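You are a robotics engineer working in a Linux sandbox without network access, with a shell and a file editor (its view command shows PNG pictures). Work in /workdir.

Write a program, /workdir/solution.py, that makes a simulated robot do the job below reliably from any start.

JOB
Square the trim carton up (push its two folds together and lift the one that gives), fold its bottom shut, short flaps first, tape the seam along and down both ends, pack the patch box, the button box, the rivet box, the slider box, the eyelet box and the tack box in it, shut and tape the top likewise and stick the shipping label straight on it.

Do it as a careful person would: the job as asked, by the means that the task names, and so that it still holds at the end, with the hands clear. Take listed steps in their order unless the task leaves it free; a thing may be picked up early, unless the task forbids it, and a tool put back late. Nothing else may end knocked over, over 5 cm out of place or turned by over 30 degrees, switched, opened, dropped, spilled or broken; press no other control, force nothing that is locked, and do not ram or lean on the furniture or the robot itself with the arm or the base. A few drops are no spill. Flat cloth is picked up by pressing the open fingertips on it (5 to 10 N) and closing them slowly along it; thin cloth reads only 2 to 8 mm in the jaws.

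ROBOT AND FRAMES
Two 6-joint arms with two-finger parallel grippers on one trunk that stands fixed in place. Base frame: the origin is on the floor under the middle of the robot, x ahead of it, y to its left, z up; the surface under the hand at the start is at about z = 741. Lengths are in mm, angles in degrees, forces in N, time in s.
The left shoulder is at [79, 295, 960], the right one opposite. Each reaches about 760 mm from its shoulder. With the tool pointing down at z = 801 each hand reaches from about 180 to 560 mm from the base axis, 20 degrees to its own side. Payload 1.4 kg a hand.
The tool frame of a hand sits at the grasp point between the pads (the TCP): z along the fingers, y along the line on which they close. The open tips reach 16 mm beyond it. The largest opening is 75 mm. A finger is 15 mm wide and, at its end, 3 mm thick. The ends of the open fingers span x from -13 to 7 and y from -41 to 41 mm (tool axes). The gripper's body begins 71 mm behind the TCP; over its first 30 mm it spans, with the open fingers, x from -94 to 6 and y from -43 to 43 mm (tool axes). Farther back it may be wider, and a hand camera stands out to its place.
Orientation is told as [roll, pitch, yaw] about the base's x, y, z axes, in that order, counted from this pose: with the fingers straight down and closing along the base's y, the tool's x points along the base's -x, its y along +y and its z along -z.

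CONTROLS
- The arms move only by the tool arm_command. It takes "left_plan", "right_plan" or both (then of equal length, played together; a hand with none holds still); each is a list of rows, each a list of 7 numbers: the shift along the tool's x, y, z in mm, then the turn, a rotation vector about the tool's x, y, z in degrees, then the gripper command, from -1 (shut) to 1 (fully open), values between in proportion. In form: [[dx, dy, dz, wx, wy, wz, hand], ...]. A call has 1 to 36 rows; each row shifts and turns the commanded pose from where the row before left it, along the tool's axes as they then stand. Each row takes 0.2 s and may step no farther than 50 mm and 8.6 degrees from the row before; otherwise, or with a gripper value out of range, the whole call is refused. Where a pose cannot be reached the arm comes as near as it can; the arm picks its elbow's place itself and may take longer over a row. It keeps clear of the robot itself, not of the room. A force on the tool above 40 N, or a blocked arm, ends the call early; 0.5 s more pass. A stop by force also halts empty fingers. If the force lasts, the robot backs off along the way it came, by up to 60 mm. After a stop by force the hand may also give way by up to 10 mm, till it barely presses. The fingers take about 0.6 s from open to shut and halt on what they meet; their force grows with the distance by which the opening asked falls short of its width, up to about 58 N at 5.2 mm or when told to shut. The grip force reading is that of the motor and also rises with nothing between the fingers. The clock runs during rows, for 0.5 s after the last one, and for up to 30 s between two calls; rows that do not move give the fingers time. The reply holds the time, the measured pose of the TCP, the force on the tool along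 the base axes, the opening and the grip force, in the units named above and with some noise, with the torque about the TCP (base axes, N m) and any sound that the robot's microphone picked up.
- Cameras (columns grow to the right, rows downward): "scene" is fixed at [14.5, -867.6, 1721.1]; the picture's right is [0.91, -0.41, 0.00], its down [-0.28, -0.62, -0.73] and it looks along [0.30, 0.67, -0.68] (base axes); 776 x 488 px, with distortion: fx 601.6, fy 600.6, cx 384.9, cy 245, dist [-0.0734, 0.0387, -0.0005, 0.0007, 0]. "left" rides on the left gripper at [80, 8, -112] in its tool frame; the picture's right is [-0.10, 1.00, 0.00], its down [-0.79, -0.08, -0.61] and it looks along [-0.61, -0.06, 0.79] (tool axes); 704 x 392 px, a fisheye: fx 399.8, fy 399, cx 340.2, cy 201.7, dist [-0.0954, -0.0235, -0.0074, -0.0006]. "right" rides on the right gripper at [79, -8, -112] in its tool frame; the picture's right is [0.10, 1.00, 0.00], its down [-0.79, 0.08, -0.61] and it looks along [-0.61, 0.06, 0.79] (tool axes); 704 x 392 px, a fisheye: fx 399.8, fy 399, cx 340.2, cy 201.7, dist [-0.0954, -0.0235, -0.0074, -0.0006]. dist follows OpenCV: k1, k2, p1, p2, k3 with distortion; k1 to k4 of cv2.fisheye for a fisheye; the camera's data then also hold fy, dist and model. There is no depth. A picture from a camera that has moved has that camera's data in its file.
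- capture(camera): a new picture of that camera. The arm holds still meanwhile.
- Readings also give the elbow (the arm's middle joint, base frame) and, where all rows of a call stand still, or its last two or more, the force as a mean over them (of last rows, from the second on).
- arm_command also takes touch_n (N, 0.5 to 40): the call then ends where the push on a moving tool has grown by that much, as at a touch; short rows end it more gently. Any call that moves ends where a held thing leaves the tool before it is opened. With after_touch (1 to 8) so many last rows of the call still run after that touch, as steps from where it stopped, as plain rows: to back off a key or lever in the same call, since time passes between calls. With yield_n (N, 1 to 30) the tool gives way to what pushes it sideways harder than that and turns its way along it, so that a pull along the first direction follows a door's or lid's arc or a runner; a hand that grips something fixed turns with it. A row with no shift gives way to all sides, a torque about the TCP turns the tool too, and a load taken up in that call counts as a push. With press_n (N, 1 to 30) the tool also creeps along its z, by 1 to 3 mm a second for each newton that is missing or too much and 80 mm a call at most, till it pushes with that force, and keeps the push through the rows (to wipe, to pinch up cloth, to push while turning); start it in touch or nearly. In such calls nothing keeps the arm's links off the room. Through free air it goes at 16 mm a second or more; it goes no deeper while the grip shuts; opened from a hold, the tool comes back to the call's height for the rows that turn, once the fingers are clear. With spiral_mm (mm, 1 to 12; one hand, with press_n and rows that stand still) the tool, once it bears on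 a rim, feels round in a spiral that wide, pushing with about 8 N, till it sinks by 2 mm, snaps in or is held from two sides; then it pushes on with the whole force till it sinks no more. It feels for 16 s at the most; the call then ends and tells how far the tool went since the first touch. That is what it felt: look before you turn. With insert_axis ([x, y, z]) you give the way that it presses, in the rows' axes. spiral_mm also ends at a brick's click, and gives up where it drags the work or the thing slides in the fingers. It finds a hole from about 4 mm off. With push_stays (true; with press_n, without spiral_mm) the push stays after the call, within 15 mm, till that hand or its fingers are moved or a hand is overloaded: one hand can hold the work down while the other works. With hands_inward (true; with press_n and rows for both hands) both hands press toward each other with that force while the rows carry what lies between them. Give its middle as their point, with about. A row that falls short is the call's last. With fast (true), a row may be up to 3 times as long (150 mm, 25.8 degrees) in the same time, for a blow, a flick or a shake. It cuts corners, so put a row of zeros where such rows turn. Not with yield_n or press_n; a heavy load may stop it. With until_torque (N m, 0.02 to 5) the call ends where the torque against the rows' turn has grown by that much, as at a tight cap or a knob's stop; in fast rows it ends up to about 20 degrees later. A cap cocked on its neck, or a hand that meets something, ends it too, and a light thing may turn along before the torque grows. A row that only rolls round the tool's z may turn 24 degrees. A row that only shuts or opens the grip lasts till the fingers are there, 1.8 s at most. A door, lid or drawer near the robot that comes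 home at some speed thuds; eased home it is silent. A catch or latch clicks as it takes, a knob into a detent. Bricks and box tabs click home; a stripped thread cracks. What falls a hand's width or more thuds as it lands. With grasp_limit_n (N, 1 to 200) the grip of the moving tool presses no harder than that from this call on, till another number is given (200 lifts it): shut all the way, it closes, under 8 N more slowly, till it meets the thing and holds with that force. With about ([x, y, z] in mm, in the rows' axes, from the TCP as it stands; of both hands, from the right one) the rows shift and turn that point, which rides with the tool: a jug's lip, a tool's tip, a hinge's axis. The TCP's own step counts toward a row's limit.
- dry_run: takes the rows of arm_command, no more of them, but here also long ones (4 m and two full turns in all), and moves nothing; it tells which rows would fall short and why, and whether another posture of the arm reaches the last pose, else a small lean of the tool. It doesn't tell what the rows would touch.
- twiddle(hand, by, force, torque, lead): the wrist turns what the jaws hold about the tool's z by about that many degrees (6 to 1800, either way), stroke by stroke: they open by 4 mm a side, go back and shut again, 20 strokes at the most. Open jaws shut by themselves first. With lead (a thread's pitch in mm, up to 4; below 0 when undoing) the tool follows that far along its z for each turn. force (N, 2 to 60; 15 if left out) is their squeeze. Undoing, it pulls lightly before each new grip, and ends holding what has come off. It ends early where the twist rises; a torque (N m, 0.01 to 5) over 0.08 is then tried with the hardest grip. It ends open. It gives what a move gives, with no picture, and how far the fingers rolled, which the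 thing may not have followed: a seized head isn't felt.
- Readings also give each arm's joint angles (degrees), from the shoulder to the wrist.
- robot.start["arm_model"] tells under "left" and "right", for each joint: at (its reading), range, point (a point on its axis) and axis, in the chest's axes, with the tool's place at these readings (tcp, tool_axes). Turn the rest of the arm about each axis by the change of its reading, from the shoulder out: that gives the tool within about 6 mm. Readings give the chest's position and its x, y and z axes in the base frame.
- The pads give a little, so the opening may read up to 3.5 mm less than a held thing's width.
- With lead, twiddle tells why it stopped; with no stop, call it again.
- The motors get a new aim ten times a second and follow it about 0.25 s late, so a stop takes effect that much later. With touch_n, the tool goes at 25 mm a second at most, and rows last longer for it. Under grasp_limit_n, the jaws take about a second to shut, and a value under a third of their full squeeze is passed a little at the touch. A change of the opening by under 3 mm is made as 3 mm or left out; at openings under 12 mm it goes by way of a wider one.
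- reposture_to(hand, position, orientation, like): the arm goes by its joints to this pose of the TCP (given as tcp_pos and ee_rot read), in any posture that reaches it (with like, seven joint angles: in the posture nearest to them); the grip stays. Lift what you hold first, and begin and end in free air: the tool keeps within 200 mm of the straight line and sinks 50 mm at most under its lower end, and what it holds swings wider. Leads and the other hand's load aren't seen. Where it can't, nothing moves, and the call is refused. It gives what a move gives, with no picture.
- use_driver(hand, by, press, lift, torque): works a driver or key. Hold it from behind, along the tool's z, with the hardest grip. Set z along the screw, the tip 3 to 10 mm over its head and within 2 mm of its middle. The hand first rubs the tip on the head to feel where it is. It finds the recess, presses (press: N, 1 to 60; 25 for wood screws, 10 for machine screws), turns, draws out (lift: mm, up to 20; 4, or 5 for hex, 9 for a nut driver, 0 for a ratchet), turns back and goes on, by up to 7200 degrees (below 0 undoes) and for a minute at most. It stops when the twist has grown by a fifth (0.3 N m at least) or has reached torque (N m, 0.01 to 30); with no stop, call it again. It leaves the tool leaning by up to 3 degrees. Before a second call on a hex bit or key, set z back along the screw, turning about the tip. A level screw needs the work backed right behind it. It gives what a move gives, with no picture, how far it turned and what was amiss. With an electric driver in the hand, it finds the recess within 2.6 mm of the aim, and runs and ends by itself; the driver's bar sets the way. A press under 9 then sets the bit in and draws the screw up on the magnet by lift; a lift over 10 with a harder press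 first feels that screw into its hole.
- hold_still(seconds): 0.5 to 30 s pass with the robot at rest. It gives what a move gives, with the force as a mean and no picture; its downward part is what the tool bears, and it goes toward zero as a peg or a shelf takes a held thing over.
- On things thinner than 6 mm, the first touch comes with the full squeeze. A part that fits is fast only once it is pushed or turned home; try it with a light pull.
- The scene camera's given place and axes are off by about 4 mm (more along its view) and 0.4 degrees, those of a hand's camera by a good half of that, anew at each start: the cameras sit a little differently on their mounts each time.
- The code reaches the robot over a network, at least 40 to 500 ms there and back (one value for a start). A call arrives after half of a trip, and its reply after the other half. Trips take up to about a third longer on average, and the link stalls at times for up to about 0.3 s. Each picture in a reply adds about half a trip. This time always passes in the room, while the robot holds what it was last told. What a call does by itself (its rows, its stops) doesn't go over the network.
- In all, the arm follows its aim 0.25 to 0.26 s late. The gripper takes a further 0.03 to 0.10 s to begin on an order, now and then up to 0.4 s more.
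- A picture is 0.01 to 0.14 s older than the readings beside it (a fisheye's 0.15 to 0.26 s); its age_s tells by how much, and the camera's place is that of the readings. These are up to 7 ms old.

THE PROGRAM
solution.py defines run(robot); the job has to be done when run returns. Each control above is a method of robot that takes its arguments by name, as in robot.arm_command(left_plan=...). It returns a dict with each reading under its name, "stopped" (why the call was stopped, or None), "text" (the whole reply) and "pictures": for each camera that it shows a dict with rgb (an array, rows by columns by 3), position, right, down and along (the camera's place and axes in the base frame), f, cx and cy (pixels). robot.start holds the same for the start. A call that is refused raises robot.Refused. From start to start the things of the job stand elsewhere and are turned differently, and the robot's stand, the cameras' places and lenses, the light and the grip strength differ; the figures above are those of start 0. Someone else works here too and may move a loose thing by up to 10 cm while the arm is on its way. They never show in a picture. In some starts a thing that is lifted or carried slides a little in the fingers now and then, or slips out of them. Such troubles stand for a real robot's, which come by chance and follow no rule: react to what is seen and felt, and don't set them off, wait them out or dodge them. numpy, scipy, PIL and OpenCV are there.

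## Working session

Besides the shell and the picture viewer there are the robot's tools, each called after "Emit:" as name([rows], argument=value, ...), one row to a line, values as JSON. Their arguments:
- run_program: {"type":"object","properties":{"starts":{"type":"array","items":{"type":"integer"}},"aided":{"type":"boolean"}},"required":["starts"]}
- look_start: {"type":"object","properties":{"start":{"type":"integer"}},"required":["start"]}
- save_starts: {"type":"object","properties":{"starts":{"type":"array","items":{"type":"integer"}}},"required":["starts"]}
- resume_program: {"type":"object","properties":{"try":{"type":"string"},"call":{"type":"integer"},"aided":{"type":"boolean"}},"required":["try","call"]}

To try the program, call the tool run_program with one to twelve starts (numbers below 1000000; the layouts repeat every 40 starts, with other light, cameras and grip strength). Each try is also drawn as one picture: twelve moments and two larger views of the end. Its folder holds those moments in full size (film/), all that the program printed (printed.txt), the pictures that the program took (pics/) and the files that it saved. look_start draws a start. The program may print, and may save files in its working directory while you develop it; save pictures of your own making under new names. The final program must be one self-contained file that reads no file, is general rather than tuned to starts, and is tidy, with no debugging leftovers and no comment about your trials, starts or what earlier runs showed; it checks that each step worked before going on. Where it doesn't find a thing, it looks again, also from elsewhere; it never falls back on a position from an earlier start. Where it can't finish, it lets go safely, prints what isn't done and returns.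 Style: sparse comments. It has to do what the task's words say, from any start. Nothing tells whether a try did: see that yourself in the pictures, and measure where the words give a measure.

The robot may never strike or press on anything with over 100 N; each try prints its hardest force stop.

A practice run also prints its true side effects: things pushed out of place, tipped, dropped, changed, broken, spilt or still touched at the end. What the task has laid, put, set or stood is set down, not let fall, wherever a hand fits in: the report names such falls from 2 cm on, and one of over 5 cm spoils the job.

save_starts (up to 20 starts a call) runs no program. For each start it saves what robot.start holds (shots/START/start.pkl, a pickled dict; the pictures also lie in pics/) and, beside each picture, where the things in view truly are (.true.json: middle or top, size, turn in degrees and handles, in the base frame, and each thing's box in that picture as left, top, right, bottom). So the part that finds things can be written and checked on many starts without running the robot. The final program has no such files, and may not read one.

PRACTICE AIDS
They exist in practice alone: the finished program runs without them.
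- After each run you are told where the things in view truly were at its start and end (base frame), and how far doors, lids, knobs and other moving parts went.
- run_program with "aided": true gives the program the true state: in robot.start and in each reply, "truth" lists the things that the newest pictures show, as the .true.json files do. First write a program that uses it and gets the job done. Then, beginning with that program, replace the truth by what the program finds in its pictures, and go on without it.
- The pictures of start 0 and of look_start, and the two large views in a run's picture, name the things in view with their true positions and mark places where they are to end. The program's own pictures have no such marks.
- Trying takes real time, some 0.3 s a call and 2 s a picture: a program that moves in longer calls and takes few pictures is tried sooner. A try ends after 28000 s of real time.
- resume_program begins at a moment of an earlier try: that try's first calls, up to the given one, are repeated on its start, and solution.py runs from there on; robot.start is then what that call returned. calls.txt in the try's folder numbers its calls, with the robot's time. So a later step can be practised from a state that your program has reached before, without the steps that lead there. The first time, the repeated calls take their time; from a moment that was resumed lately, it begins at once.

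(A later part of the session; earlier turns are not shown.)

View /workdir/tmp/m.png

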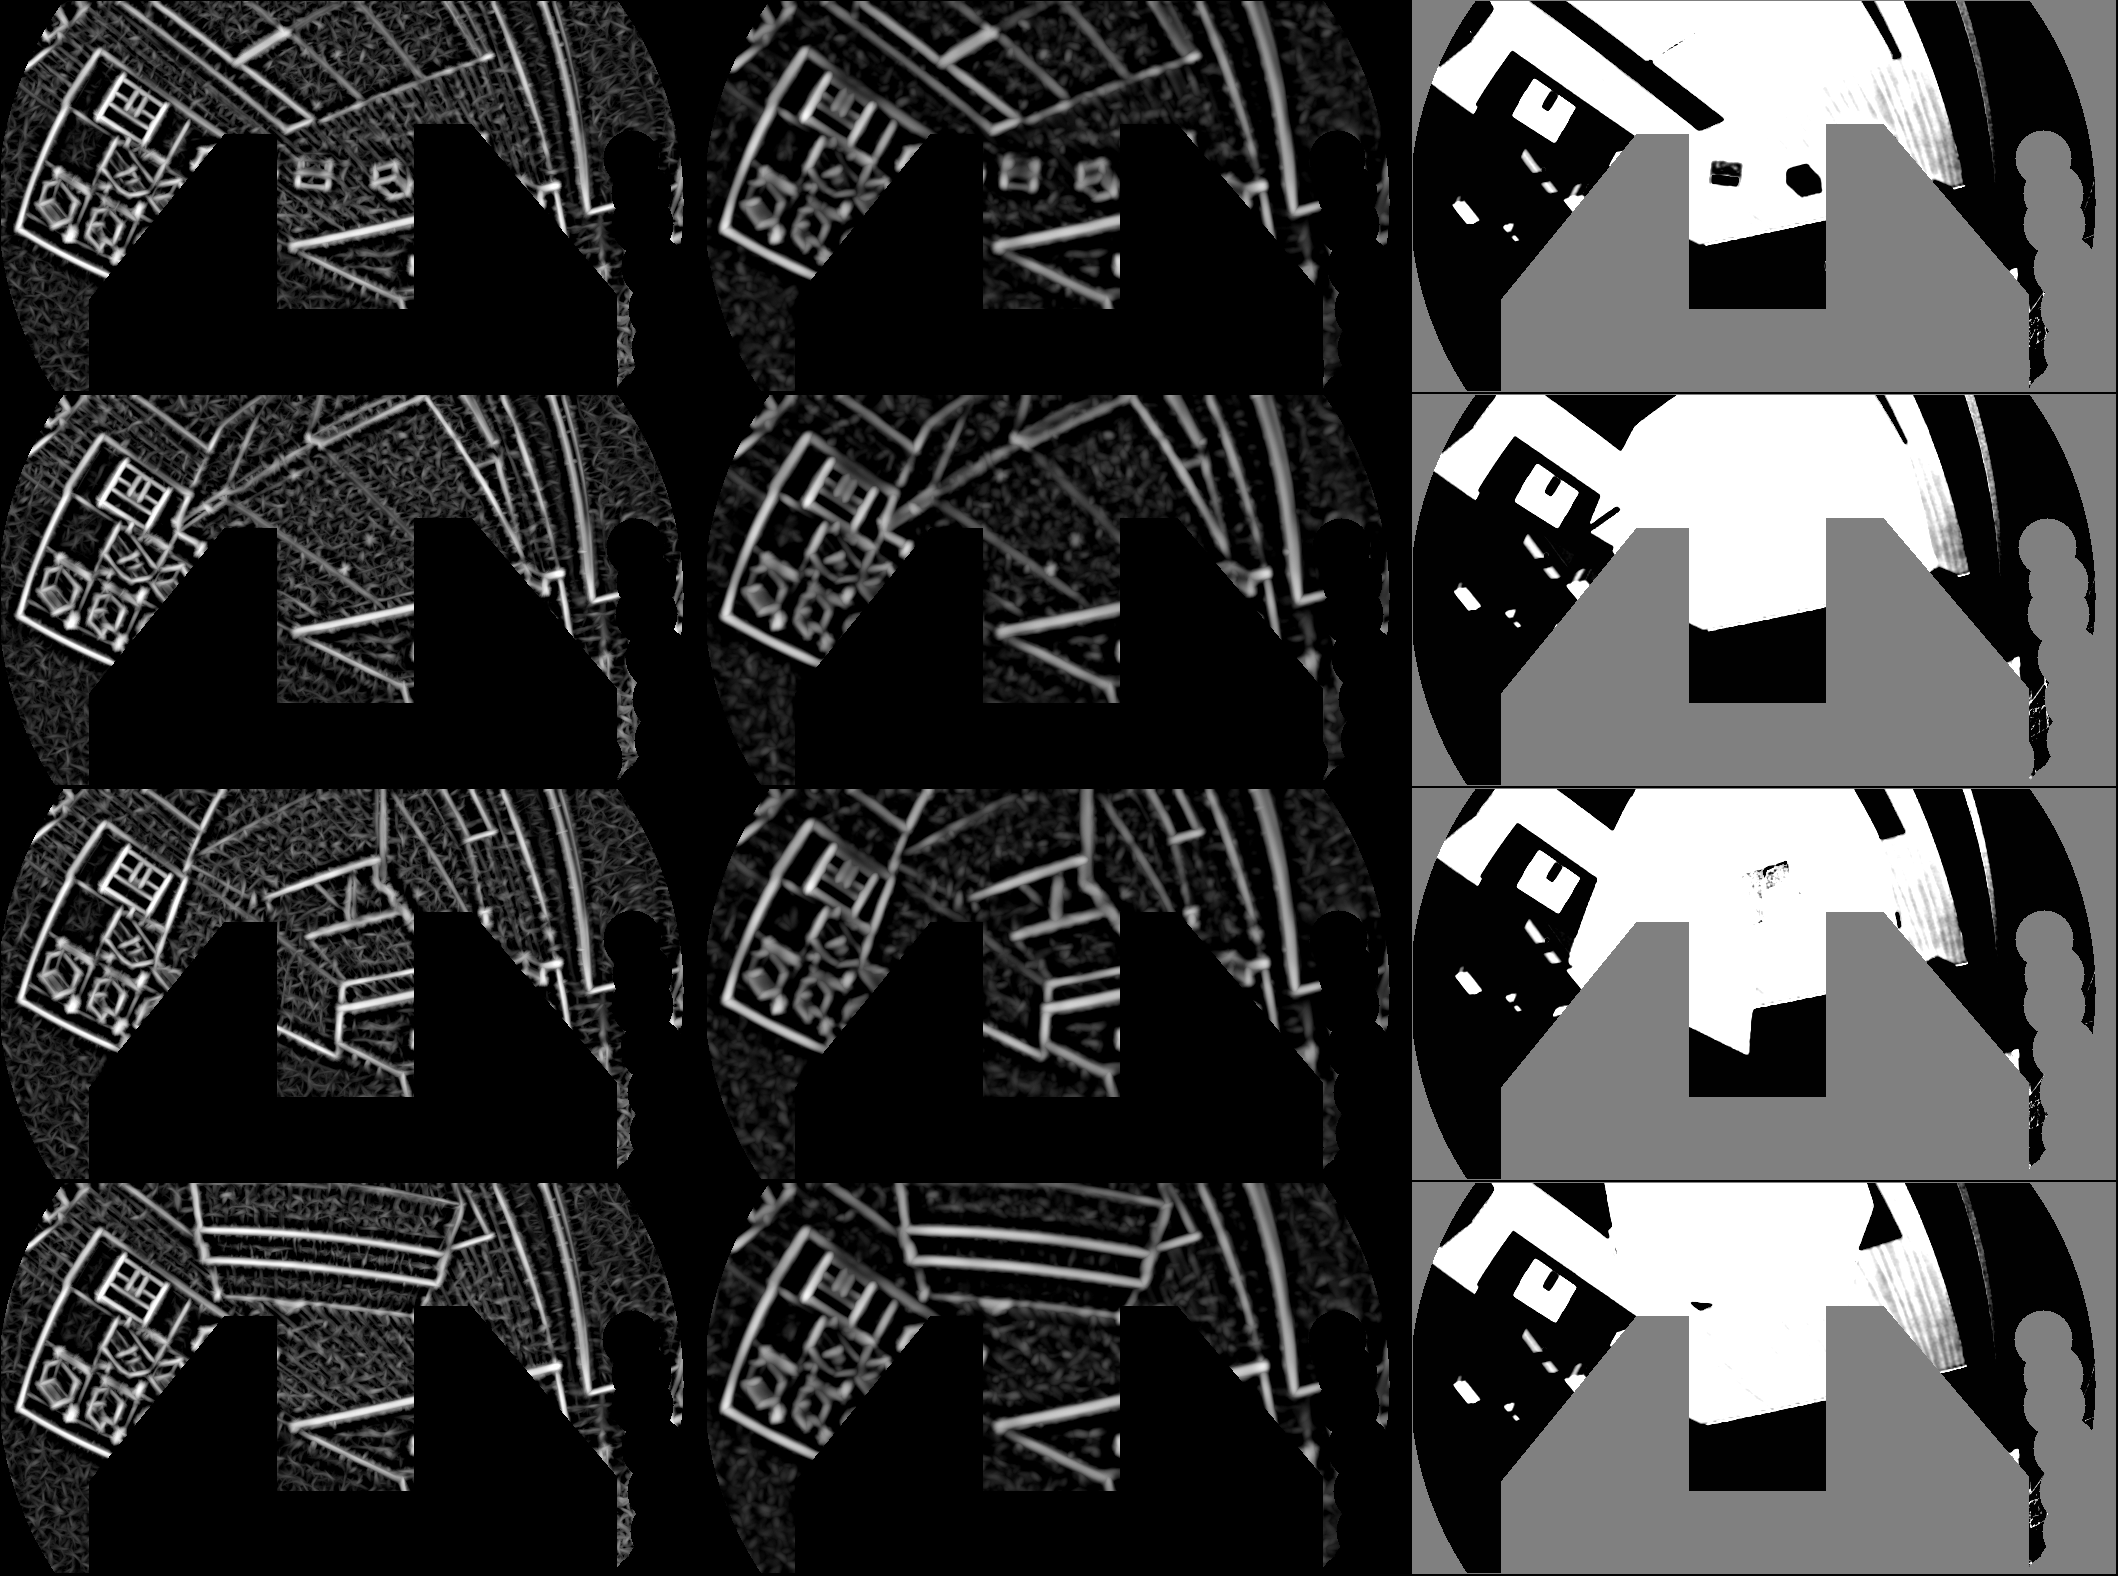

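```bash
cd /workdir; cat > tmp/e.py <<'E'
from ed import *
f='src/d_see.py'
sub(f,'''    y, x = np.mgrid[-7:8, -7:8]''','''    y, x = np.mgrid[-5:6, -5:6]''')
sub(f,'''        line = np.exp(-(x * c + y * s) ** 2 / 32 - (y * c - x * s) ** 2 / 0.4)''','''        line = np.maximum(1 - np.abs(y * c - x * s), 0) * (np.hypot(x, y) < 5.7)''')
between(f,'    channels = hsv(blur','    return [np.uint8','''    channels = hsv(blur(rgb, 0.7))
    for name, ranges in PAINTS.items():
        within = [np.minimum(x - low, high - x) / soft for x, (low, high), soft in zip(channels, ranges, (3, 0.07, 0.05))]
        # Card looks like the table, so its colour can only speak against it.
        fine.append(np.clip(np.min(within, 0), -1, int(name != "card")))
        coarse.append(blur(fine[-1], 2))
''')
sub(f,'rgb = view.rgb * view.gain','rgb = view.rgb * np.float32(view.gain)')
between(f,'class Shape:',None,'''class Shape:
    """What a thing should look like: points on its edges, points of a known paint, and the sheets that hide them."""

    def __init__(self, centre, R, spacing, sheets=(), source=None):
        self.centre, self.R, self.spacing, self.sheets, self.source = V(*centre), R, spacing, list(sheets), source
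        self.rows = np.zeros((0, 8))

    def row(self, length):
        n = max(1, round(length / self.spacing))
        return (np.arange(n) + 0.5) / n * 2 - 1

    def dots(self, points, paint, weight=1.0, along=(0, 0, 0)):
        self.rows = np.vstack([self.rows, np.column_stack([points, np.tile([*along, LAYER.get(paint, -1), weight], (len(points), 1))])])

    def outline(self, sheet, weight=1.0):
        centre, R, half = sheet
        for i, way in itertools.product((0, 1), (1, -1)):
            self.dots(centre + R[:, i] * half[i] * way + np.outer(self.row(2 * half[1 - i]), R[:, 1 - i] * half[1 - i]), None, weight, R[:, 1 - i])

    def fill(self, sheet, paint, weight=1.0, wider=1.5):
        centre, R, half = sheet
        grid = np.array(list(itertools.product(*(self.row(2 * h / wider) * h for h in half[:2]))))
        self.dots(centre + grid @ R[:, :2].T, paint, weight)

    def moved(self, shift, angle):
        T, centre = rz(angle), self.centre + shift
        out = Shape(centre, T @ self.R, self.spacing, [(centre + T @ (c - self.centre), T @ R, half) for c, R, half in self.sheets], self.source)
        out.rows = np.column_stack([centre + (self.rows[:, :3] - self.centre) @ T.T, self.rows[:, 3:6] @ T.T, self.rows[:, 6:]])
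        return out

    def probes(self, view):
        """The points that a picture can show, with the map to look each up in, and its weight."""
        rows = self.rows[~hidden(view.p, self.rows[:, :3], self.sheets)] if self.sheets else self.rows
        du, dv = (view.project(rows[:, :3] + rows[:, 3:6]) - view.project(rows[:, :3])).T
        return rows[:, :3], np.where(rows[:, 6] < 0, np.round(np.arctan2(dv, du) / math.pi * BINS) % BINS, rows[:, 6]), rows[:, 7]

    def scores(self, views, level=1, shifts=((0, 0, 0),), turns=(0,)):
        """The evidence for the shape, turned about the upright (rows) and shifted (columns)."""
        total = np.zeros((len(turns), len(shifts)))
        for view in views:
            points, layers, weights = self.probes(view)
            moves = np.float32(shifts @ view.R)[:, None]
            for k, angle in enumerate(turns if len(points) else ()):
                local = np.float32(((points - self.centre) @ rz(angle).T + self.centre - view.p) @ view.R)
                total[k] += evidence(view, level, local + moves, layers) @ weights
        return total

    def support(self, views):
        """The mean evidence for the edges in sight, that for the paints, and the share of all points that is in sight."""
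        rows = [(evidence(view, 1, ((points - view.p) @ view.R)[None], layers)[0], layers >= BINS, weights,
                 evidence(view, 1, ((points - view.p) @ view.R)[None], LAYER["any"])[0] > 0.5)
                for view in views for points, layers, weights in [self.probes(view)]]
        found, paint, weights, seen = map(np.concatenate, zip(*rows))
        return *(found[k] @ weights[k] / (np.abs(weights[k]).sum() + 1e-9) for k in (seen & ~paint, seen & paint)), seen.sum() / len(self.rows)

    def settled(self, views, steps):
        """The score and the shape after small level moves toward more evidence; steps of over 2 mm go by the coarse maps."""
        shape, radius = self, np.linalg.norm(self.rows[:, :2] - self.centre[:2], axis=1).mean()
        for step in steps:
            shifts, turns = square(2, 1) * step, np.arange(-2, 3) * step * 45 / radius
            scores = shape.scores(views, int(step <= 2), shifts, turns)
            i, j = np.unravel_index(scores.argmax(), scores.shape)
            shape = shape.moved(shifts[j], turns[i])
        return scores.max(), shape


def square(reach, step):
    steps = np.arange(-(reach // step), reach // step + 1) * step
    return np.array([(x, y, 0) for x in steps for y in steps], float)


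def best(pairs):
    return max(pairs, key=lambda pair: pair[0])[1]


def locate(shapes, views, shifts, turns, count=6, steps=(2.5, 1.5, 0.7)):
    """Of several shapes, the one that fits best, moved to where it does."""
    peaks = []
    for shape in shapes:
        scores = shape.scores(views, 0, shifts, turns)
        top = scores.max(0)
        for _ in range(count):
            k = top.argmax()
            peaks.append((top[k], shape, shifts[k], turns[scores[:, k].argmax()]))
            top = np.where(np.linalg.norm(shifts - shifts[k], axis=1) < shape.spacing, -np.inf, top)
    peaks.sort(key=lambda peak: -peak[0])
    return best(shape.moved(shift, angle).settled(views, steps) for _, shape, shift, angle in peaks[:count])


# ---------------------------------------------------------------- seeing the carton

def carton_shape(carton, spacing=10):
    panels = carton.panels()
    shape = Shape(carton.centre, carton.R, spacing, panels, carton)
    for k, panel in enumerate(panels):
        shape.outline(panel, 0.7 if k < 4 else 1)
        shape.fill(panel, "card", 1, 2.5)
    return shape


def carton_of(shape, shear=None, flaps=None):
    old = shape.source
    return Carton(shape.centre, shape.R, old.shear if shear is None else shear, old.flaps if flaps is None else flaps).rested(shape.centre, shape.R)


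def fit_carton(views, guess):
    standing = abs(guess.end[2]) > 0.5
    shears = [guess.shear] if standing or guess.flaps.max() > 45 else [2, *range(20, 101, 8)]
    shapes = [carton_shape(carton_of(carton_shape(guess), shear), 16) for shear in shears]
    shape = carton_shape(carton_of(locate(shapes, views, square(50, 5), np.arange(-10, 11, 2.5), 8)))
    for wide in (True, False):
        for i in (0, 2, 1, 3) * standing:
            angles = np.arange(-18, 128, 3) if wide else shape.source.flaps[i] + np.arange(-4, 5)
            options = [carton_shape(carton_of(shape, flaps=np.where(np.arange(8) == i, angle, shape.source.flaps))) for angle in angles]
            shape = best((option.scores(views).max(), option) for option in options)
        shears = np.maximum(shape.source.shear + np.arange(-3, 4) * (2 if wide else 0.7), 2) if shape.source.shear > 2 else [2]
        shape = best(carton_shape(carton_of(shape, shear)).settled(views, (2, 1) if wide else (0.5,)) for shear in shears)
    carton = carton_of(shape)
    carton.support = shape.support(views)
    return carton
''')
sub(f,'''"blue": ((192, 240), (0.42, 2), (0.08, 2))}''','''"blue": ((192, 240), (0.42, 2), (0.08, 2)), "any": ((-99, 399), (-1, 2), (-1, 9))}''')
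E
cd tmp; python3 e.py; cat > tc.py <<'E'
from lib import *
import time, multiprocessing as mp
cv2.setNumThreads(1)
def one(f):
    k,vs,(g,)=load(f); T=true_carton(seen(vs),g)
    if T is None: return name(f),None
    t=time.time(); C=fit_carton(vs,g); t=time.time()-t
    if C is None: return name(f),'none'
    return name(f),dict(e=C.centre-T.centre,yaw=C.yaw-T.yaw,sh=C.shear-T.shear,fl=(C.flaps-T.flaps)[:4],sup=C.support,t=t,T=show(T),g=g.centre-T.centre,up=abs(T.end[2])>.5,C=vars(C))
if __name__=='__main__':
    fs=[path(n,'carton') for n in sys.argv[1:]] if ':' in sys.argv[1] else cartons(sys.argv[1])[::int(sys.argv[2])]
    R=mp.Pool(2).map(one,fs,1); pickle.dump(R,open('tc.pkl','wb'))
    ok=[r for n,r in R if isinstance(r,dict)]
    for n,r in R:
        if not isinstance(r,dict): print(n,r); continue
        if ':' in sys.argv[1] or norm(r['e'][:2])>4 or abs(r['yaw'])>1.5 or abs(r['sh'])>4 or r['up'] and np.abs(r['fl']).max()>7: print(n,'e',I(r['e']),'yaw %.1f sh %.0f'%(r['yaw'],r['sh']),'fl',I(r['fl']),'sup',I(V(*r['sup'])*100),r['T'].split('|')[0],'g',I(r['g'][:2]))
    print(len(ok),'t %.1f'%np.mean([r['t'] for r in ok]),'pos',np.percentile([norm(r['e'][:2]) for r in ok],(50,90,99)),'yaw',np.percentile([abs(r['yaw']) for r in ok],(50,90,99)),'sup',I(np.percentile([r['sup'] for r in ok],(0,5,50),axis=0).T*100))
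E
export OMP_NUM_THREADS=1 OPENBLAS_NUM_THREADS=1; time python3 tc.py '081*' 4
```

```text
multiprocessing.pool.RemoteTraceback: 
"""
Traceback (most recent call last):
  File "/workdir/tmp/tc.py", line 7, in one
    t=time.time(); C=fit_carton(vs,g); t=time.time()-t
                     ~~~~~~~~~~^^^^^^
  File "<string>", line 891, in fit_carton
TypeError: can't multiply sequence by non-int of type 'numpy.bool'
"""

The above exception was the direct cause of the following exception:

Traceback (most recent call last):
  File "/workdir/tmp/tc.py", line 12, in <module>
    R=mp.Pool(2).map(one,fs,1); pickle.dump(R,open('tc.pkl','wb'))
TypeError: can't multiply sequence by non-int of type 'numpy.bool'

real	0m27.036s
user	0m50.360s
sys	0m2.037s
```

```bash
cd /workdir/tmp; sed -i 's/for i in (0, 2, 1, 3) \* standing:/for i in (0, 2, 1, 3) if standing else ():/' ../src/d_see.py; export OMP_NUM_THREADS=1 OPENBLAS_NUM_THREADS=1; time python3 tc.py '081*' 4
```

```text
081:0:155 e 1,0,-1 yaw -0.2 sh -0 fl -5,0,-19,0 sup 37,0,104 C 374,-12,877 yaw -0 up 0,0,100 sh 88 fl 0,0,0,0 g 6,2
081:0:293 e 1,1,-1 yaw -0.2 sh -1 fl 22,31,8,-66 sup 33,-4,79 C 405,-33,877 yaw 53 up 0,0,100 sh 88 fl 90,94,90,99 g 1,-1
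081:0:530 e 0,2,1 yaw 0.2 sh 0 fl 2,-5,0,27 sup 53,-3,57 C 403,-35,793 yaw 49 up 0,0,100 sh 92 fl 50,92,53,96 g 0,0
081:1:094 e 1,9,-3 yaw -0.2 sh -3 fl 0,0,0,0 sup 28,0,65 C 342,-52,807 yaw -5 up 0,-100,0 sh 47 fl 0,0,0,0 g -3,2
081:10:312 e 1,-2,-1 yaw -0.3 sh 1 fl 3,29,8,24 sup 36,0,71 C 423,-26,877 yaw 39 up 0,0,100 sh 88 fl 90,98,90,98 g -3,1
081:10:535 e 1,1,1 yaw 0.1 sh 0 fl 1,-4,1,-10 sup 41,-3,69 C 401,-62,793 yaw 49 up 0,0,100 sh 92 fl 51,94,53,96 g 0,0
081:10:663 e 0,-2,1 yaw 0.2 sh 0 fl 1,-40,4,-13 sup 29,-5,79 C 418,2,793 yaw -14 up 0,0,100 sh 92 fl 90,94,90,96 g 0,0
081:13:287 e -1,-2,1 yaw -0.4 sh -1 fl 2,-5,3,-8 sup 33,0,107 C 375,16,793 yaw -1 up 0,0,-100 sh 88 fl 90,95,90,98 g 5,-1
081:14:316 e 0,0,-1 yaw -0.5 sh 1 fl 8,20,6,13 sup 39,0,68 C 423,-25,877 yaw 39 up 0,0,100 sh 88 fl 90,97,90,98 g -3,0
081:2:291 e 1,-1,-1 yaw -0.1 sh -1 fl -10,26,9,-35 sup 27,0,77 C 398,-36,877 yaw 54 up 0,0,100 sh 88 fl 90,97,90,99 g 3,-3
081:3:210 e 2,3,-1 yaw 0.0 sh 0 fl -7,-1,3,3 sup 32,-1,87 C 403,-65,877 yaw 50 up 0,0,100 sh 88 fl -1,97,0,97 g 2,0
081:3:309 e 0,1,-1 yaw -0.2 sh 0 fl -13,-41,11,29 sup 32,-1,98 C 437,-1,877 yaw 2 up 0,0,100 sh 88 fl 90,97,90,97 g -2,1
081:3:618 e 1,1,1 yaw -0.4 sh -1 fl 4,-8,-22,-11 sup 38,-2,61 C 403,-64,793 yaw 49 up 0,0,100 sh 92 fl 90,95,90,97 g 0,0
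081:4:316 e 2,0,-1 yaw -0.1 sh 0 fl 12,24,9,30 sup 43,0,69 C 424,-25,877 yaw 38 up 0,0,100 sh 88 fl 90,98,90,97 g -4,0
081:4:351 e 6,6,1 yaw 1.6 sh 0 fl 0,-1,108,0 sup 25,0,95 C 388,30,793 yaw -16 up -1,0,100 sh 92 fl 1,1,0,0 g 4,5
081:4:572 e 2,1,1 yaw -0.2 sh 0 fl 0,-3,0,-11 sup 45,-1,69 C 403,-59,793 yaw 49 up 0,0,100 sh 92 fl 51,93,54,97 g 0,0
081:5:261 e 1,-2,-1 yaw -0.2 sh -1 fl -2,30,8,-35 sup 28,-2,73 C 407,-27,877 yaw 56 up 0,0,100 sh 88 fl 90,99,90,98 g 2,-4
081:5:657 e -1,2,1 yaw 0.0 sh -1 fl 3,-104,-63,-11 sup 35,-4,76 C 420,3,793 yaw -14 up 0,0,100 sh 92 fl 90,94,90,97 g 0,0
081:8:337 e 0,2,-1 yaw -0.3 sh 1 fl -10,33,9,-35 sup 36,0,83 C 398,-61,877 yaw 55 up 0,0,100 sh 88 fl 90,96,90,99 g 3,-2
081:8:370 e 0,0,1 yaw -0.3 sh 0 fl 33,-3,3,-5 sup 33,0,105 C 379,14,793 yaw -1 up 0,0,-100 sh 88 fl 90,96,90,97 g 1,1
081:8:545 e 1,3,1 yaw 0.1 sh -1 fl 1,-53,-1,5 sup 32,-5,79 C 402,-65,793 yaw 49 up 0,0,100 sh 92 fl 0,93,1,96 g 3,5
081:8:692 e -1,0,1 yaw -0.2 sh 0 fl 2,-12,1,-14 sup 24,-3,78 C 429,2,793 yaw -14 up 0,0,100 sh 92 fl 90,93,90,96 g 0,0
081:9:265 e 1,-1,-1 yaw -0.6 sh -1 fl 0,-16,0,21 sup 40,-3,67 C 409,-27,877 yaw 51 up 0,0,100 sh 88 fl 51,100,54,98 g 2,5
081:9:406 e 1,1,-1 yaw -0.7 sh 1 fl -14,-57,10,32 sup 29,-1,97 C 437,-1,877 yaw 2 up 0,0,100 sh 88 fl 90,100,90,98 g -2,1
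56 t 2.0 pos [1.6 3.  8.6] yaw [0.2 0.7 1.3] sup 24,27,36,-11,-8,-1,57,64,79
real	0m56.565s
user	1m47.981s
sys	0m1.904s
```

```bash
cd /workdir/tmp; cat > v5.py <<'E'
from lib import *
def overlay(v,shape,sc=1.3,crop=(slice(0,310),slice(60,650))):
    im=cv2.resize(v.rgb,None,fx=sc,fy=sc,interpolation=cv2.INTER_CUBIC)
    P,L,W=shape.probes(v); uv=(v.project(P)+.5)*sc-.5; e=evidence(v,1,((P-v.p)@v.R)[None],L)[0]
    for u,l,x,w in zip(uv,L,e,W):
        if abs(u).max()<3000 and (l<BINS or x*w<-.3): cv2.circle(im,np.round(u*8).astype(int).tolist(),9,(255,0,255) if l>=BINS else (0,255,255) if x>.12 else (255,0,0),-1,cv2.LINE_AA,3)
    return im[int(crop[0].start*sc):int(crop[0].stop*sc),int(crop[1].start*sc):int(crop[1].stop*sc)]
if __name__=='__main__':
  ims=[]
  for n in sys.argv[1:]:
    k,vs,(g,*_)=load(path(n,'carton')); T=true_carton(seen(vs),g); C=fit_carton(vs,g); print(show(T),carton_shape(T).scores(vs),'\n',show(C),carton_shape(C).scores(vs))
    ims+=[overlay(v,carton_shape(C)) for v in vs]
  save('m.png',ims,2,0.8)
E
python3 v5.py 081:4:351 081:1:094 081:0:155
```

```text
C 388,30,793 yaw -16 up -1,0,100 sh 92 fl 1,1,0,0|90,96,90,97 [[82.8]] 
 C 394,36,794 yaw -14 up 0,0,100 sh 92 fl 1,0,107,0|90,96,90,97 [[147.8]]
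C 342,-52,807 yaw -5 up 0,-100,0 sh 47 fl 0,0,0,0|0,0,0,0 [[127.6]] 
 C 342,-43,804 yaw -6 up 0,-100,0 sh 44 fl 0,0,0,0|0,0,0,0 [[117.4]]
C 374,-12,877 yaw -0 up 0,0,100 sh 88 fl 0,0,0,0|0,0,0,0 [[209.4]] 
 C 376,-11,876 yaw -0 up 0,0,100 sh 88 fl -5,0,-19,0|0,0,0,0 [[237.8]]
```

View /workdir/tmp/m.png

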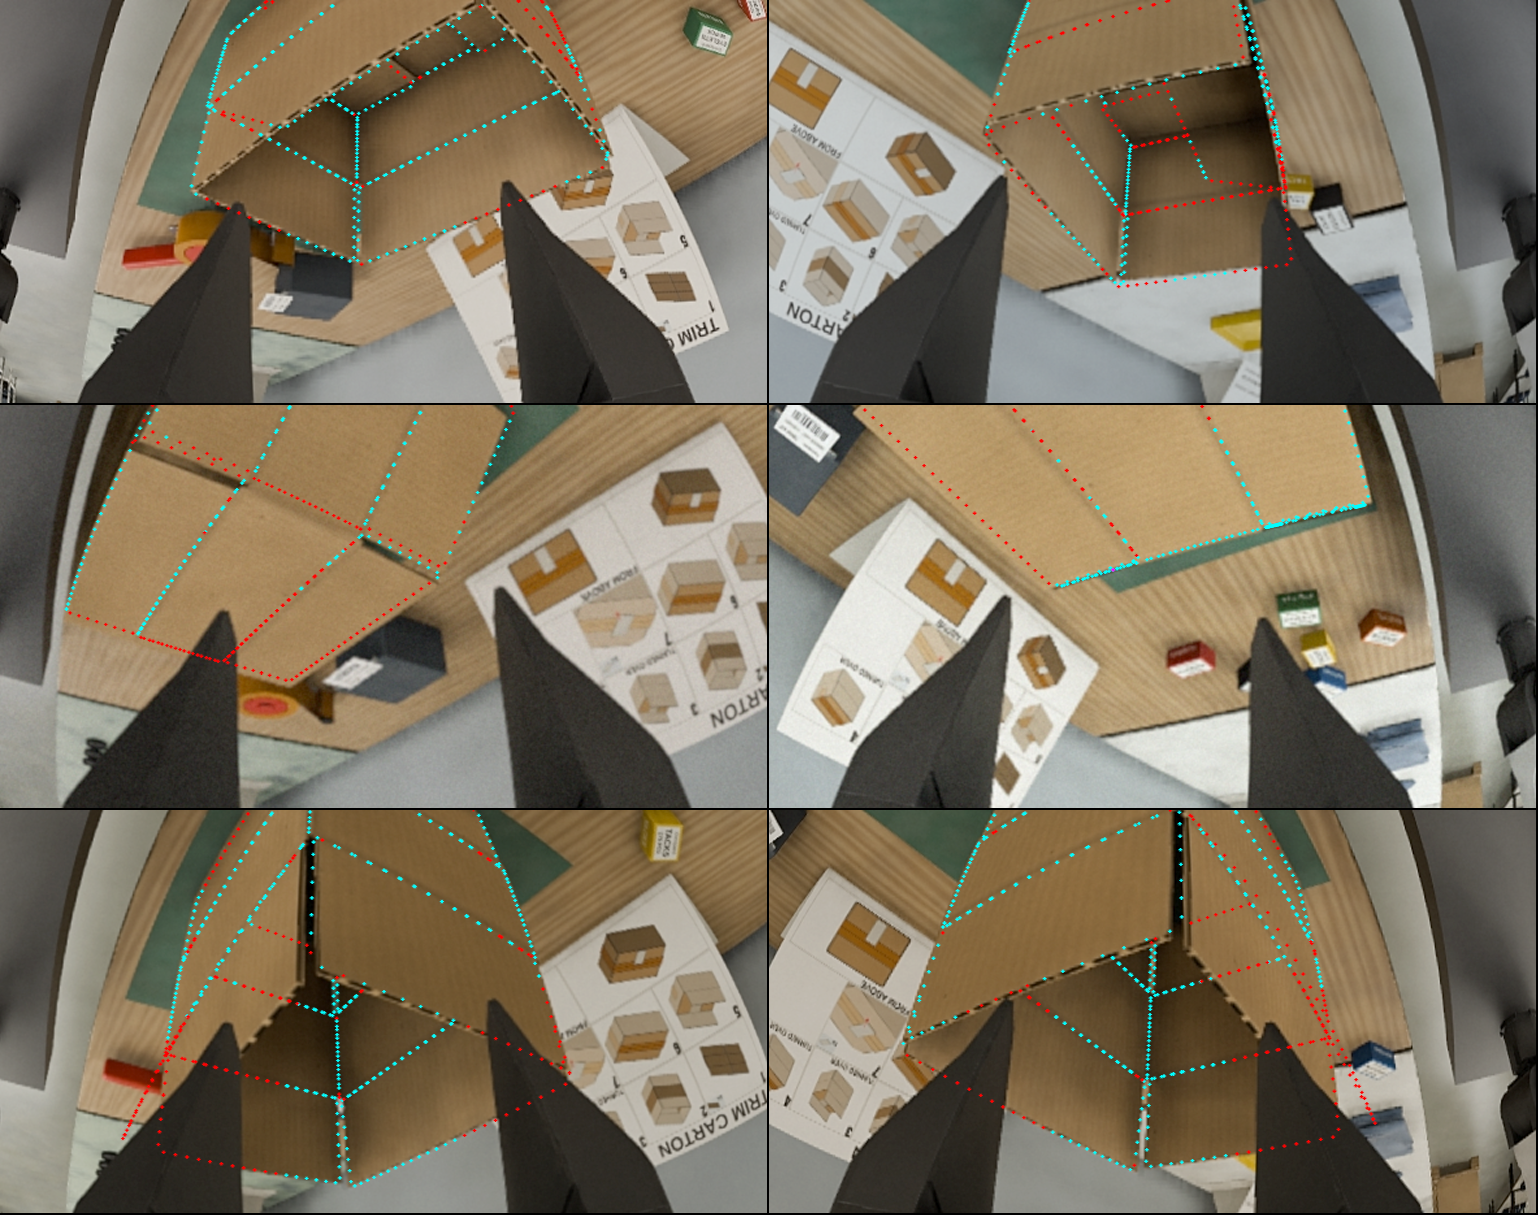

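```bash
cd /workdir/tmp; cat > w1.py <<'E'
from lib import *
class Rb: start=pickle.load(open('/workdir/shots/0/start.pkl','rb'))
a=Arms(Rb)
k,vs,_=load(path('081:0:104','carton')); cam={v.side:v for v in vs}
for v in vs: print(v.side,I(v.p),I(v.R[:,2]*100))
Z=Carton((0,0,0),lying(0),2)
Cs=[Z.rested((390,-90),lying(0)),Carton((0,0,0),lying(0),55).rested((390,-50),lying(0)),Carton((0,0,0),lying(0)).rested((420,0),lying(0)),
 Carton((0,0,0),lying(0)).rested((380,-10),upright(0)),Carton((0,0,0),lying(0),90,(50,95,50,95,0,0,0,0)).rested((405,-50),upright(50)),
 Carton((0,0,0),lying(0),90,(0,0,0,0,90,90,90,90)).rested((392,35),upright(-15)),Carton((0,0,0),lying(0),90,(50,95,50,95,90,90,90,90)).rested((405,-50),upright(50))]
Ps=[]
for C in Cs:
    r=carton_shape(C,30).rows; r=r[r[:,6]<0]; Ps.append(r[r[:,2]>=C.centre[2]-3][:,:3])
a.room['c']=[block((400,0,880),(140,160,135)),block((720,0,870),(130,300,130))]
a.grip={s:OPEN for s in SIDES}
m=cv2.erode(finger_mask(vs[0]),np.ones((15,15)),borderValue=0)
def val(s,q,show=False):
    v=cam[s]; v.joints=q; v.p,v.R=camera_pose(a.nominal[s],v,np.zeros(15)); out=[]
    for P in Ps:
        uv=v.project(P).round().astype(int); ok=(uv>=0).all(1)&(uv<(v.w,v.h)).all(1); out.append(m[uv[ok,1],uv[ok,0]].sum()/len(P))
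    mg=a.kin[s].margin(q); cl=a.clearance({s:q,OTHER[s]:q},[s])
    if show: print(s,I(q),'cam',I(v.p),I(v.R[:,2]*100),'share',I(V(*out)*100),'margin %.0f clear %.0f'%(mg,cl))
    return np.mean(out)+min(out)*.5+min(mg-6,0)*.1+min(cl-50,0)*.02+min(v.p[2]-1300,0)/1000+min(q[2]-35,0)*.05
val('left',WATCH,1); val('left',WATCH+V(0,0,0,11,0,0),1)
rng=np.random.default_rng(0)
for t in range(8):
    q=WATCH+rng.normal(size=6)*V(25,15,20,10,25,60); b=val('left',q)
    for i in range(1500):
        q2=q+rng.normal(size=6)*rng.choice([1,3,8]); c=val('left',q2)
        if c>b: q,b=q2,c
    print('%.2f'%b,end=' '); val('left',q,1)
E
python3 w1.py
```

```text
left 222,240,1129 51,-72,-46
right 227,-242,1132 51,72,-47
left 34,-11,96,71,83,-16 cam 209,241,1132 51,-73,-46 share 74,66,70,55,65,73,81 margin 15 clear 34
left 34,-11,96,82,83,-16 cam 183,259,1145 42,-67,-61 share 67,52,51,35,42,70,61 margin 4 clear 35
1.40 left 17,-42,85,76,101,-42 cam 109,386,1248 83,-55,-6 share 94,100,100,98,100,97,100 margin 10 clear 57
1.02 left 9,-19,99,80,56,-5 cam 153,272,1146 68,-64,-36 share 74,87,76,74,83,79,89 margin 6 clear 56
1.42 left 23,-39,66,80,43,71 cam -55,222,1357 83,-56,-3 share 92,99,98,94,100,92,100 margin 6 clear 57
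1.42 left 40,-47,77,73,57,71 cam -64,241,1323 78,-62,1 share 92,99,99,93,100,92,100 margin 13 clear 57
1.48 left 18,-65,76,80,83,-82 cam 13,437,1314 46,-89,1 share 98,100,100,100,100,98,100 margin 6 clear 57
1.48 left 24,-51,69,79,69,-106 cam 99,380,1398 13,-95,-28 share 100,97,100,100,100,98,100 margin 7 clear 57
1.47 left 23,-42,74,79,102,-56 cam 101,408,1300 72,-69,-3 share 96,100,100,100,100,98,100 margin 7 clear 57
1.47 left 14,-33,69,79,93,-58 cam 142,394,1312 71,-70,-9 share 96,100,100,98,100,98,100 margin 7 clear 57
```

```bash
cd /workdir; cat > tmp/e.py <<'E'
from ed import *
f='src/d_see.py'
between(f,'        du, dv = (view.project','    def scores','''        uv = view.project(rows[:, :3])
        du, dv = (view.project(rows[:, :3] + rows[:, 3:6]) - uv).T
        edge, angle, weights = rows[:, 6] < 0, np.arctan2(dv, du), rows[:, 7].copy()
        # Edges that fall on each other count once.
        spread = np.column_stack([uv / K["kde"], np.cos(2 * angle) * 2, np.sin(2 * angle) * 2])[edge]
        weights[edge] /= np.maximum(1 - cdist(spread, spread), 0).sum(1)
        return rows[:, :3], np.where(edge, np.round(angle / math.pi * BINS) % BINS, rows[:, 6]), weights

''')
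sub(f,'''        fine.append(2 * (blur(edges, 0.8) - cv2.blur(edges, (21, 21))))''','''        fine.append(2 * (blur(cv2.dilate(edges, np.ones((K["dil"], K["dil"]))), K["blur"]) - cv2.blur(edges, (21, 21))) - K["cost"])''')
sub(f,'WOOD = V(150','import os\nK = dict(kde=10, dil=1, blur=1.0, cost=0.1, prior=0.1, half=0); K.update(eval("dict(%s)" % os.environ.get("K", "")))\nWOOD = V(150')
between(f,'def carton_shape',None,'''def tape_band(carton, way=1, length=LONG):
    return block(carton.centre + carton.end * way * (HINGE[0] + 1.2), (length, 24, 0), carton.R)


def carton_shape(carton, spacing=8):
    panels = carton.panels()
    shape = Shape(carton.centre, carton.R, spacing, panels, carton)
    for k, panel in enumerate(panels):
        shape.fill(panel, "card", 1, 3)
        if k < 4 or carton.flaps[[0, 2] if k < 8 else [4, 6]].min() < 85:
            shape.outline(panel)
    for way, k in ((1, 0), (-1, 4)):
        if carton.flaps[[k, k + 2]].min() >= 85:
            shape.outline(tape_band(carton, way))
            shape.outline(block(carton.centre + carton.end * way * HINGE[0], (LONG, SHORT, 0), carton.R))
    return shape


def carton_of(shape, shear=None, flaps=None):
    old = shape.source
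    return Carton(shape.centre, shape.R, old.shear if shear is None else shear, old.flaps if flaps is None else flaps).rested(shape.centre, shape.R)


def fit_carton(views, guess, folded=()):
    """The carton near a guess; the flaps named as folded may stand at any angle."""
    standing = abs(guess.end[2]) > 0.5
    shears = [guess.shear] if standing or guess.flaps.max() > 45 else [2, *range(20, 101, 7)]
    shapes = [carton_shape(carton_of(carton_shape(guess), shear), 16) for shear in shears]
    shape = carton_shape(carton_of(locate(shapes, views, square(50, 5), np.arange(-10, 11, 2.5), 8)))
    for wide in (True, False):
        for i in folded:
            angles = np.arange(-9, 120 if i % 2 else 92, 3) if wide else np.minimum(shape.source.flaps[i] + np.arange(-3, 4), 120 if i % 2 else 90)
            options = [carton_shape(carton_of(shape, flaps=np.where(np.arange(8) == i, angle, shape.source.flaps))) for angle in angles]
            shape = best((option.scores(views).max() - K["prior"] * min(abs(option.source.flaps[i] - guess.flaps[i]), 25), option) for option in options)
        shears = np.maximum(shape.source.shear + np.arange(-3, 4) * (2 if wide else 0.7), 2) if shape.source.shear > 2 else [2]
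        shape = best(carton_shape(carton_of(shape, shear)).settled(views, (2, 1) if wide else (0.5,)) for shear in shears)
    carton = carton_of(shape)
    carton.support = shape.support(views)
    return carton
''')
sub('tmp/tc.py','''    t=time.time(); C=fit_carton(vs,g); t=time.time()-t''','''    fo=() if g.end[2]<.5 else (0,2) if g.flaps[[0,2]].min()>30 else (1,3) if g.flaps[[1,3]].min()>30 else ()
    t=time.time(); C=fit_carton(vs,g,fo); t=time.time()-t''')
E
cd tmp; python3 e.py;export OMP_NUM_THREADS=1 OPENBLAS_NUM_THREADS=1; time python3 tc.py '081*' 4;  K="dil=3,cost=0.25" python3 tc.py '081*' 4
```

```text
081:1:171 e 2,3,-1 yaw -0.0 sh -1 fl 1,-61,0,-1 sup 22,0,91 C 375,-10,877 yaw -0 up 0,0,100 sh 88 fl -1,102,0,102 g 0,-1
081:13:706 e 1,1,1 yaw -0.5 sh -1 fl 21,0,2,0 sup 25,-3,65 C 392,-21,793 yaw 50 up 0,0,100 sh 92 fl 54,96,24,97 g 2,0
081:4:351 e 6,6,1 yaw 1.2 sh -1 fl 0,0,1,0 sup 18,-1,101 C 388,30,793 yaw -16 up -1,0,100 sh 92 fl 1,1,0,0 g 4,5
081:5:514 e -1,2,1 yaw -0.3 sh 1 fl 0,-34,1,1 sup 27,-6,73 C 406,-19,793 yaw 50 up 0,0,100 sh 92 fl 0,94,-1,97 g -1,-4
081:8:545 e 1,3,1 yaw 0.1 sh 0 fl 0,-57,-1,5 sup 26,-5,84 C 402,-65,793 yaw 49 up 0,0,100 sh 92 fl 0,93,1,96 g 3,5
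56 t 1.6 pos [1.6 3.1 5.9] yaw [0.3 0.6 1. ] sup 18,20,26,-9,-7,0,55,65,81
081:1:171 e 2,3,-1 yaw -0.1 sh -1 fl 1,-61,0,0 sup 23,0,91 C 375,-10,877 yaw -0 up 0,0,100 sh 88 fl -1,102,0,102 g 0,-1
081:10:663 e 0,-1,1 yaw 0.2 sh 5 fl 0,0,0,0 sup 31,-5,82 C 418,2,793 yaw -14 up 0,0,100 sh 92 fl 90,94,90,96 g 0,0
081:13:706 e 0,1,1 yaw -0.5 sh -1 fl 24,0,0,0 sup 25,-3,64 C 392,-21,793 yaw 50 up 0,0,100 sh 92 fl 54,96,24,97 g 2,0
081:4:351 e 5,5,1 yaw 1.2 sh -2 fl 0,0,1,0 sup 21,-1,101 C 388,30,793 yaw -16 up -1,0,100 sh 92 fl 1,1,0,0 g 4,5
081:8:545 e 2,2,1 yaw -0.1 sh 0 fl 0,-57,-1,5 sup 25,-5,84 C 402,-65,793 yaw 49 up 0,0,100 sh 92 fl 0,93,1,96 g 3,5
56 t 1.6 pos [1.6 3.2 5.1] yaw [0.3 0.6 1.1] sup 18,23,27,-10,-7,0,55,65,82
real	0m47.286s
user	1m29.521s
sys	0m1.876s
```

```bash
cd /workdir/tmp; sed -i 's/C=fit_carton(vs,g); print/C=fit_carton(vs,g,() if g.end[2]<.5 else (0,2) if g.flaps[[0,2]].min()>30 else (1,3) if g.flaps[[1,3]].min()>30 else ()); print/' v5.py; python3 v5.py 081:1:171 081:8:545 081:13:706
```

```text
C 375,-10,877 yaw -0 up 0,0,100 sh 88 fl -1,102,0,102|0,0,0,0 [[63.8]] 
 C 377,-7,877 yaw -0 up 0,0,100 sh 87 fl 0,41,0,101|0,0,0,0 [[75.3]]
C 402,-65,793 yaw 49 up 0,0,100 sh 92 fl 0,93,1,96|90,96,90,97 [[16.6]] 
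 C 403,-62,794 yaw 50 up 0,0,100 sh 92 fl 0,36,0,101|90,96,90,97 [[51.]]
C 392,-21,793 yaw 50 up 0,0,100 sh 92 fl 54,96,24,97|90,91,90,98 [[40.]] 
 C 392,-20,794 yaw 50 up 0,0,100 sh 92 fl 75,96,26,97|90,91,90,98 [[47.4]]
```

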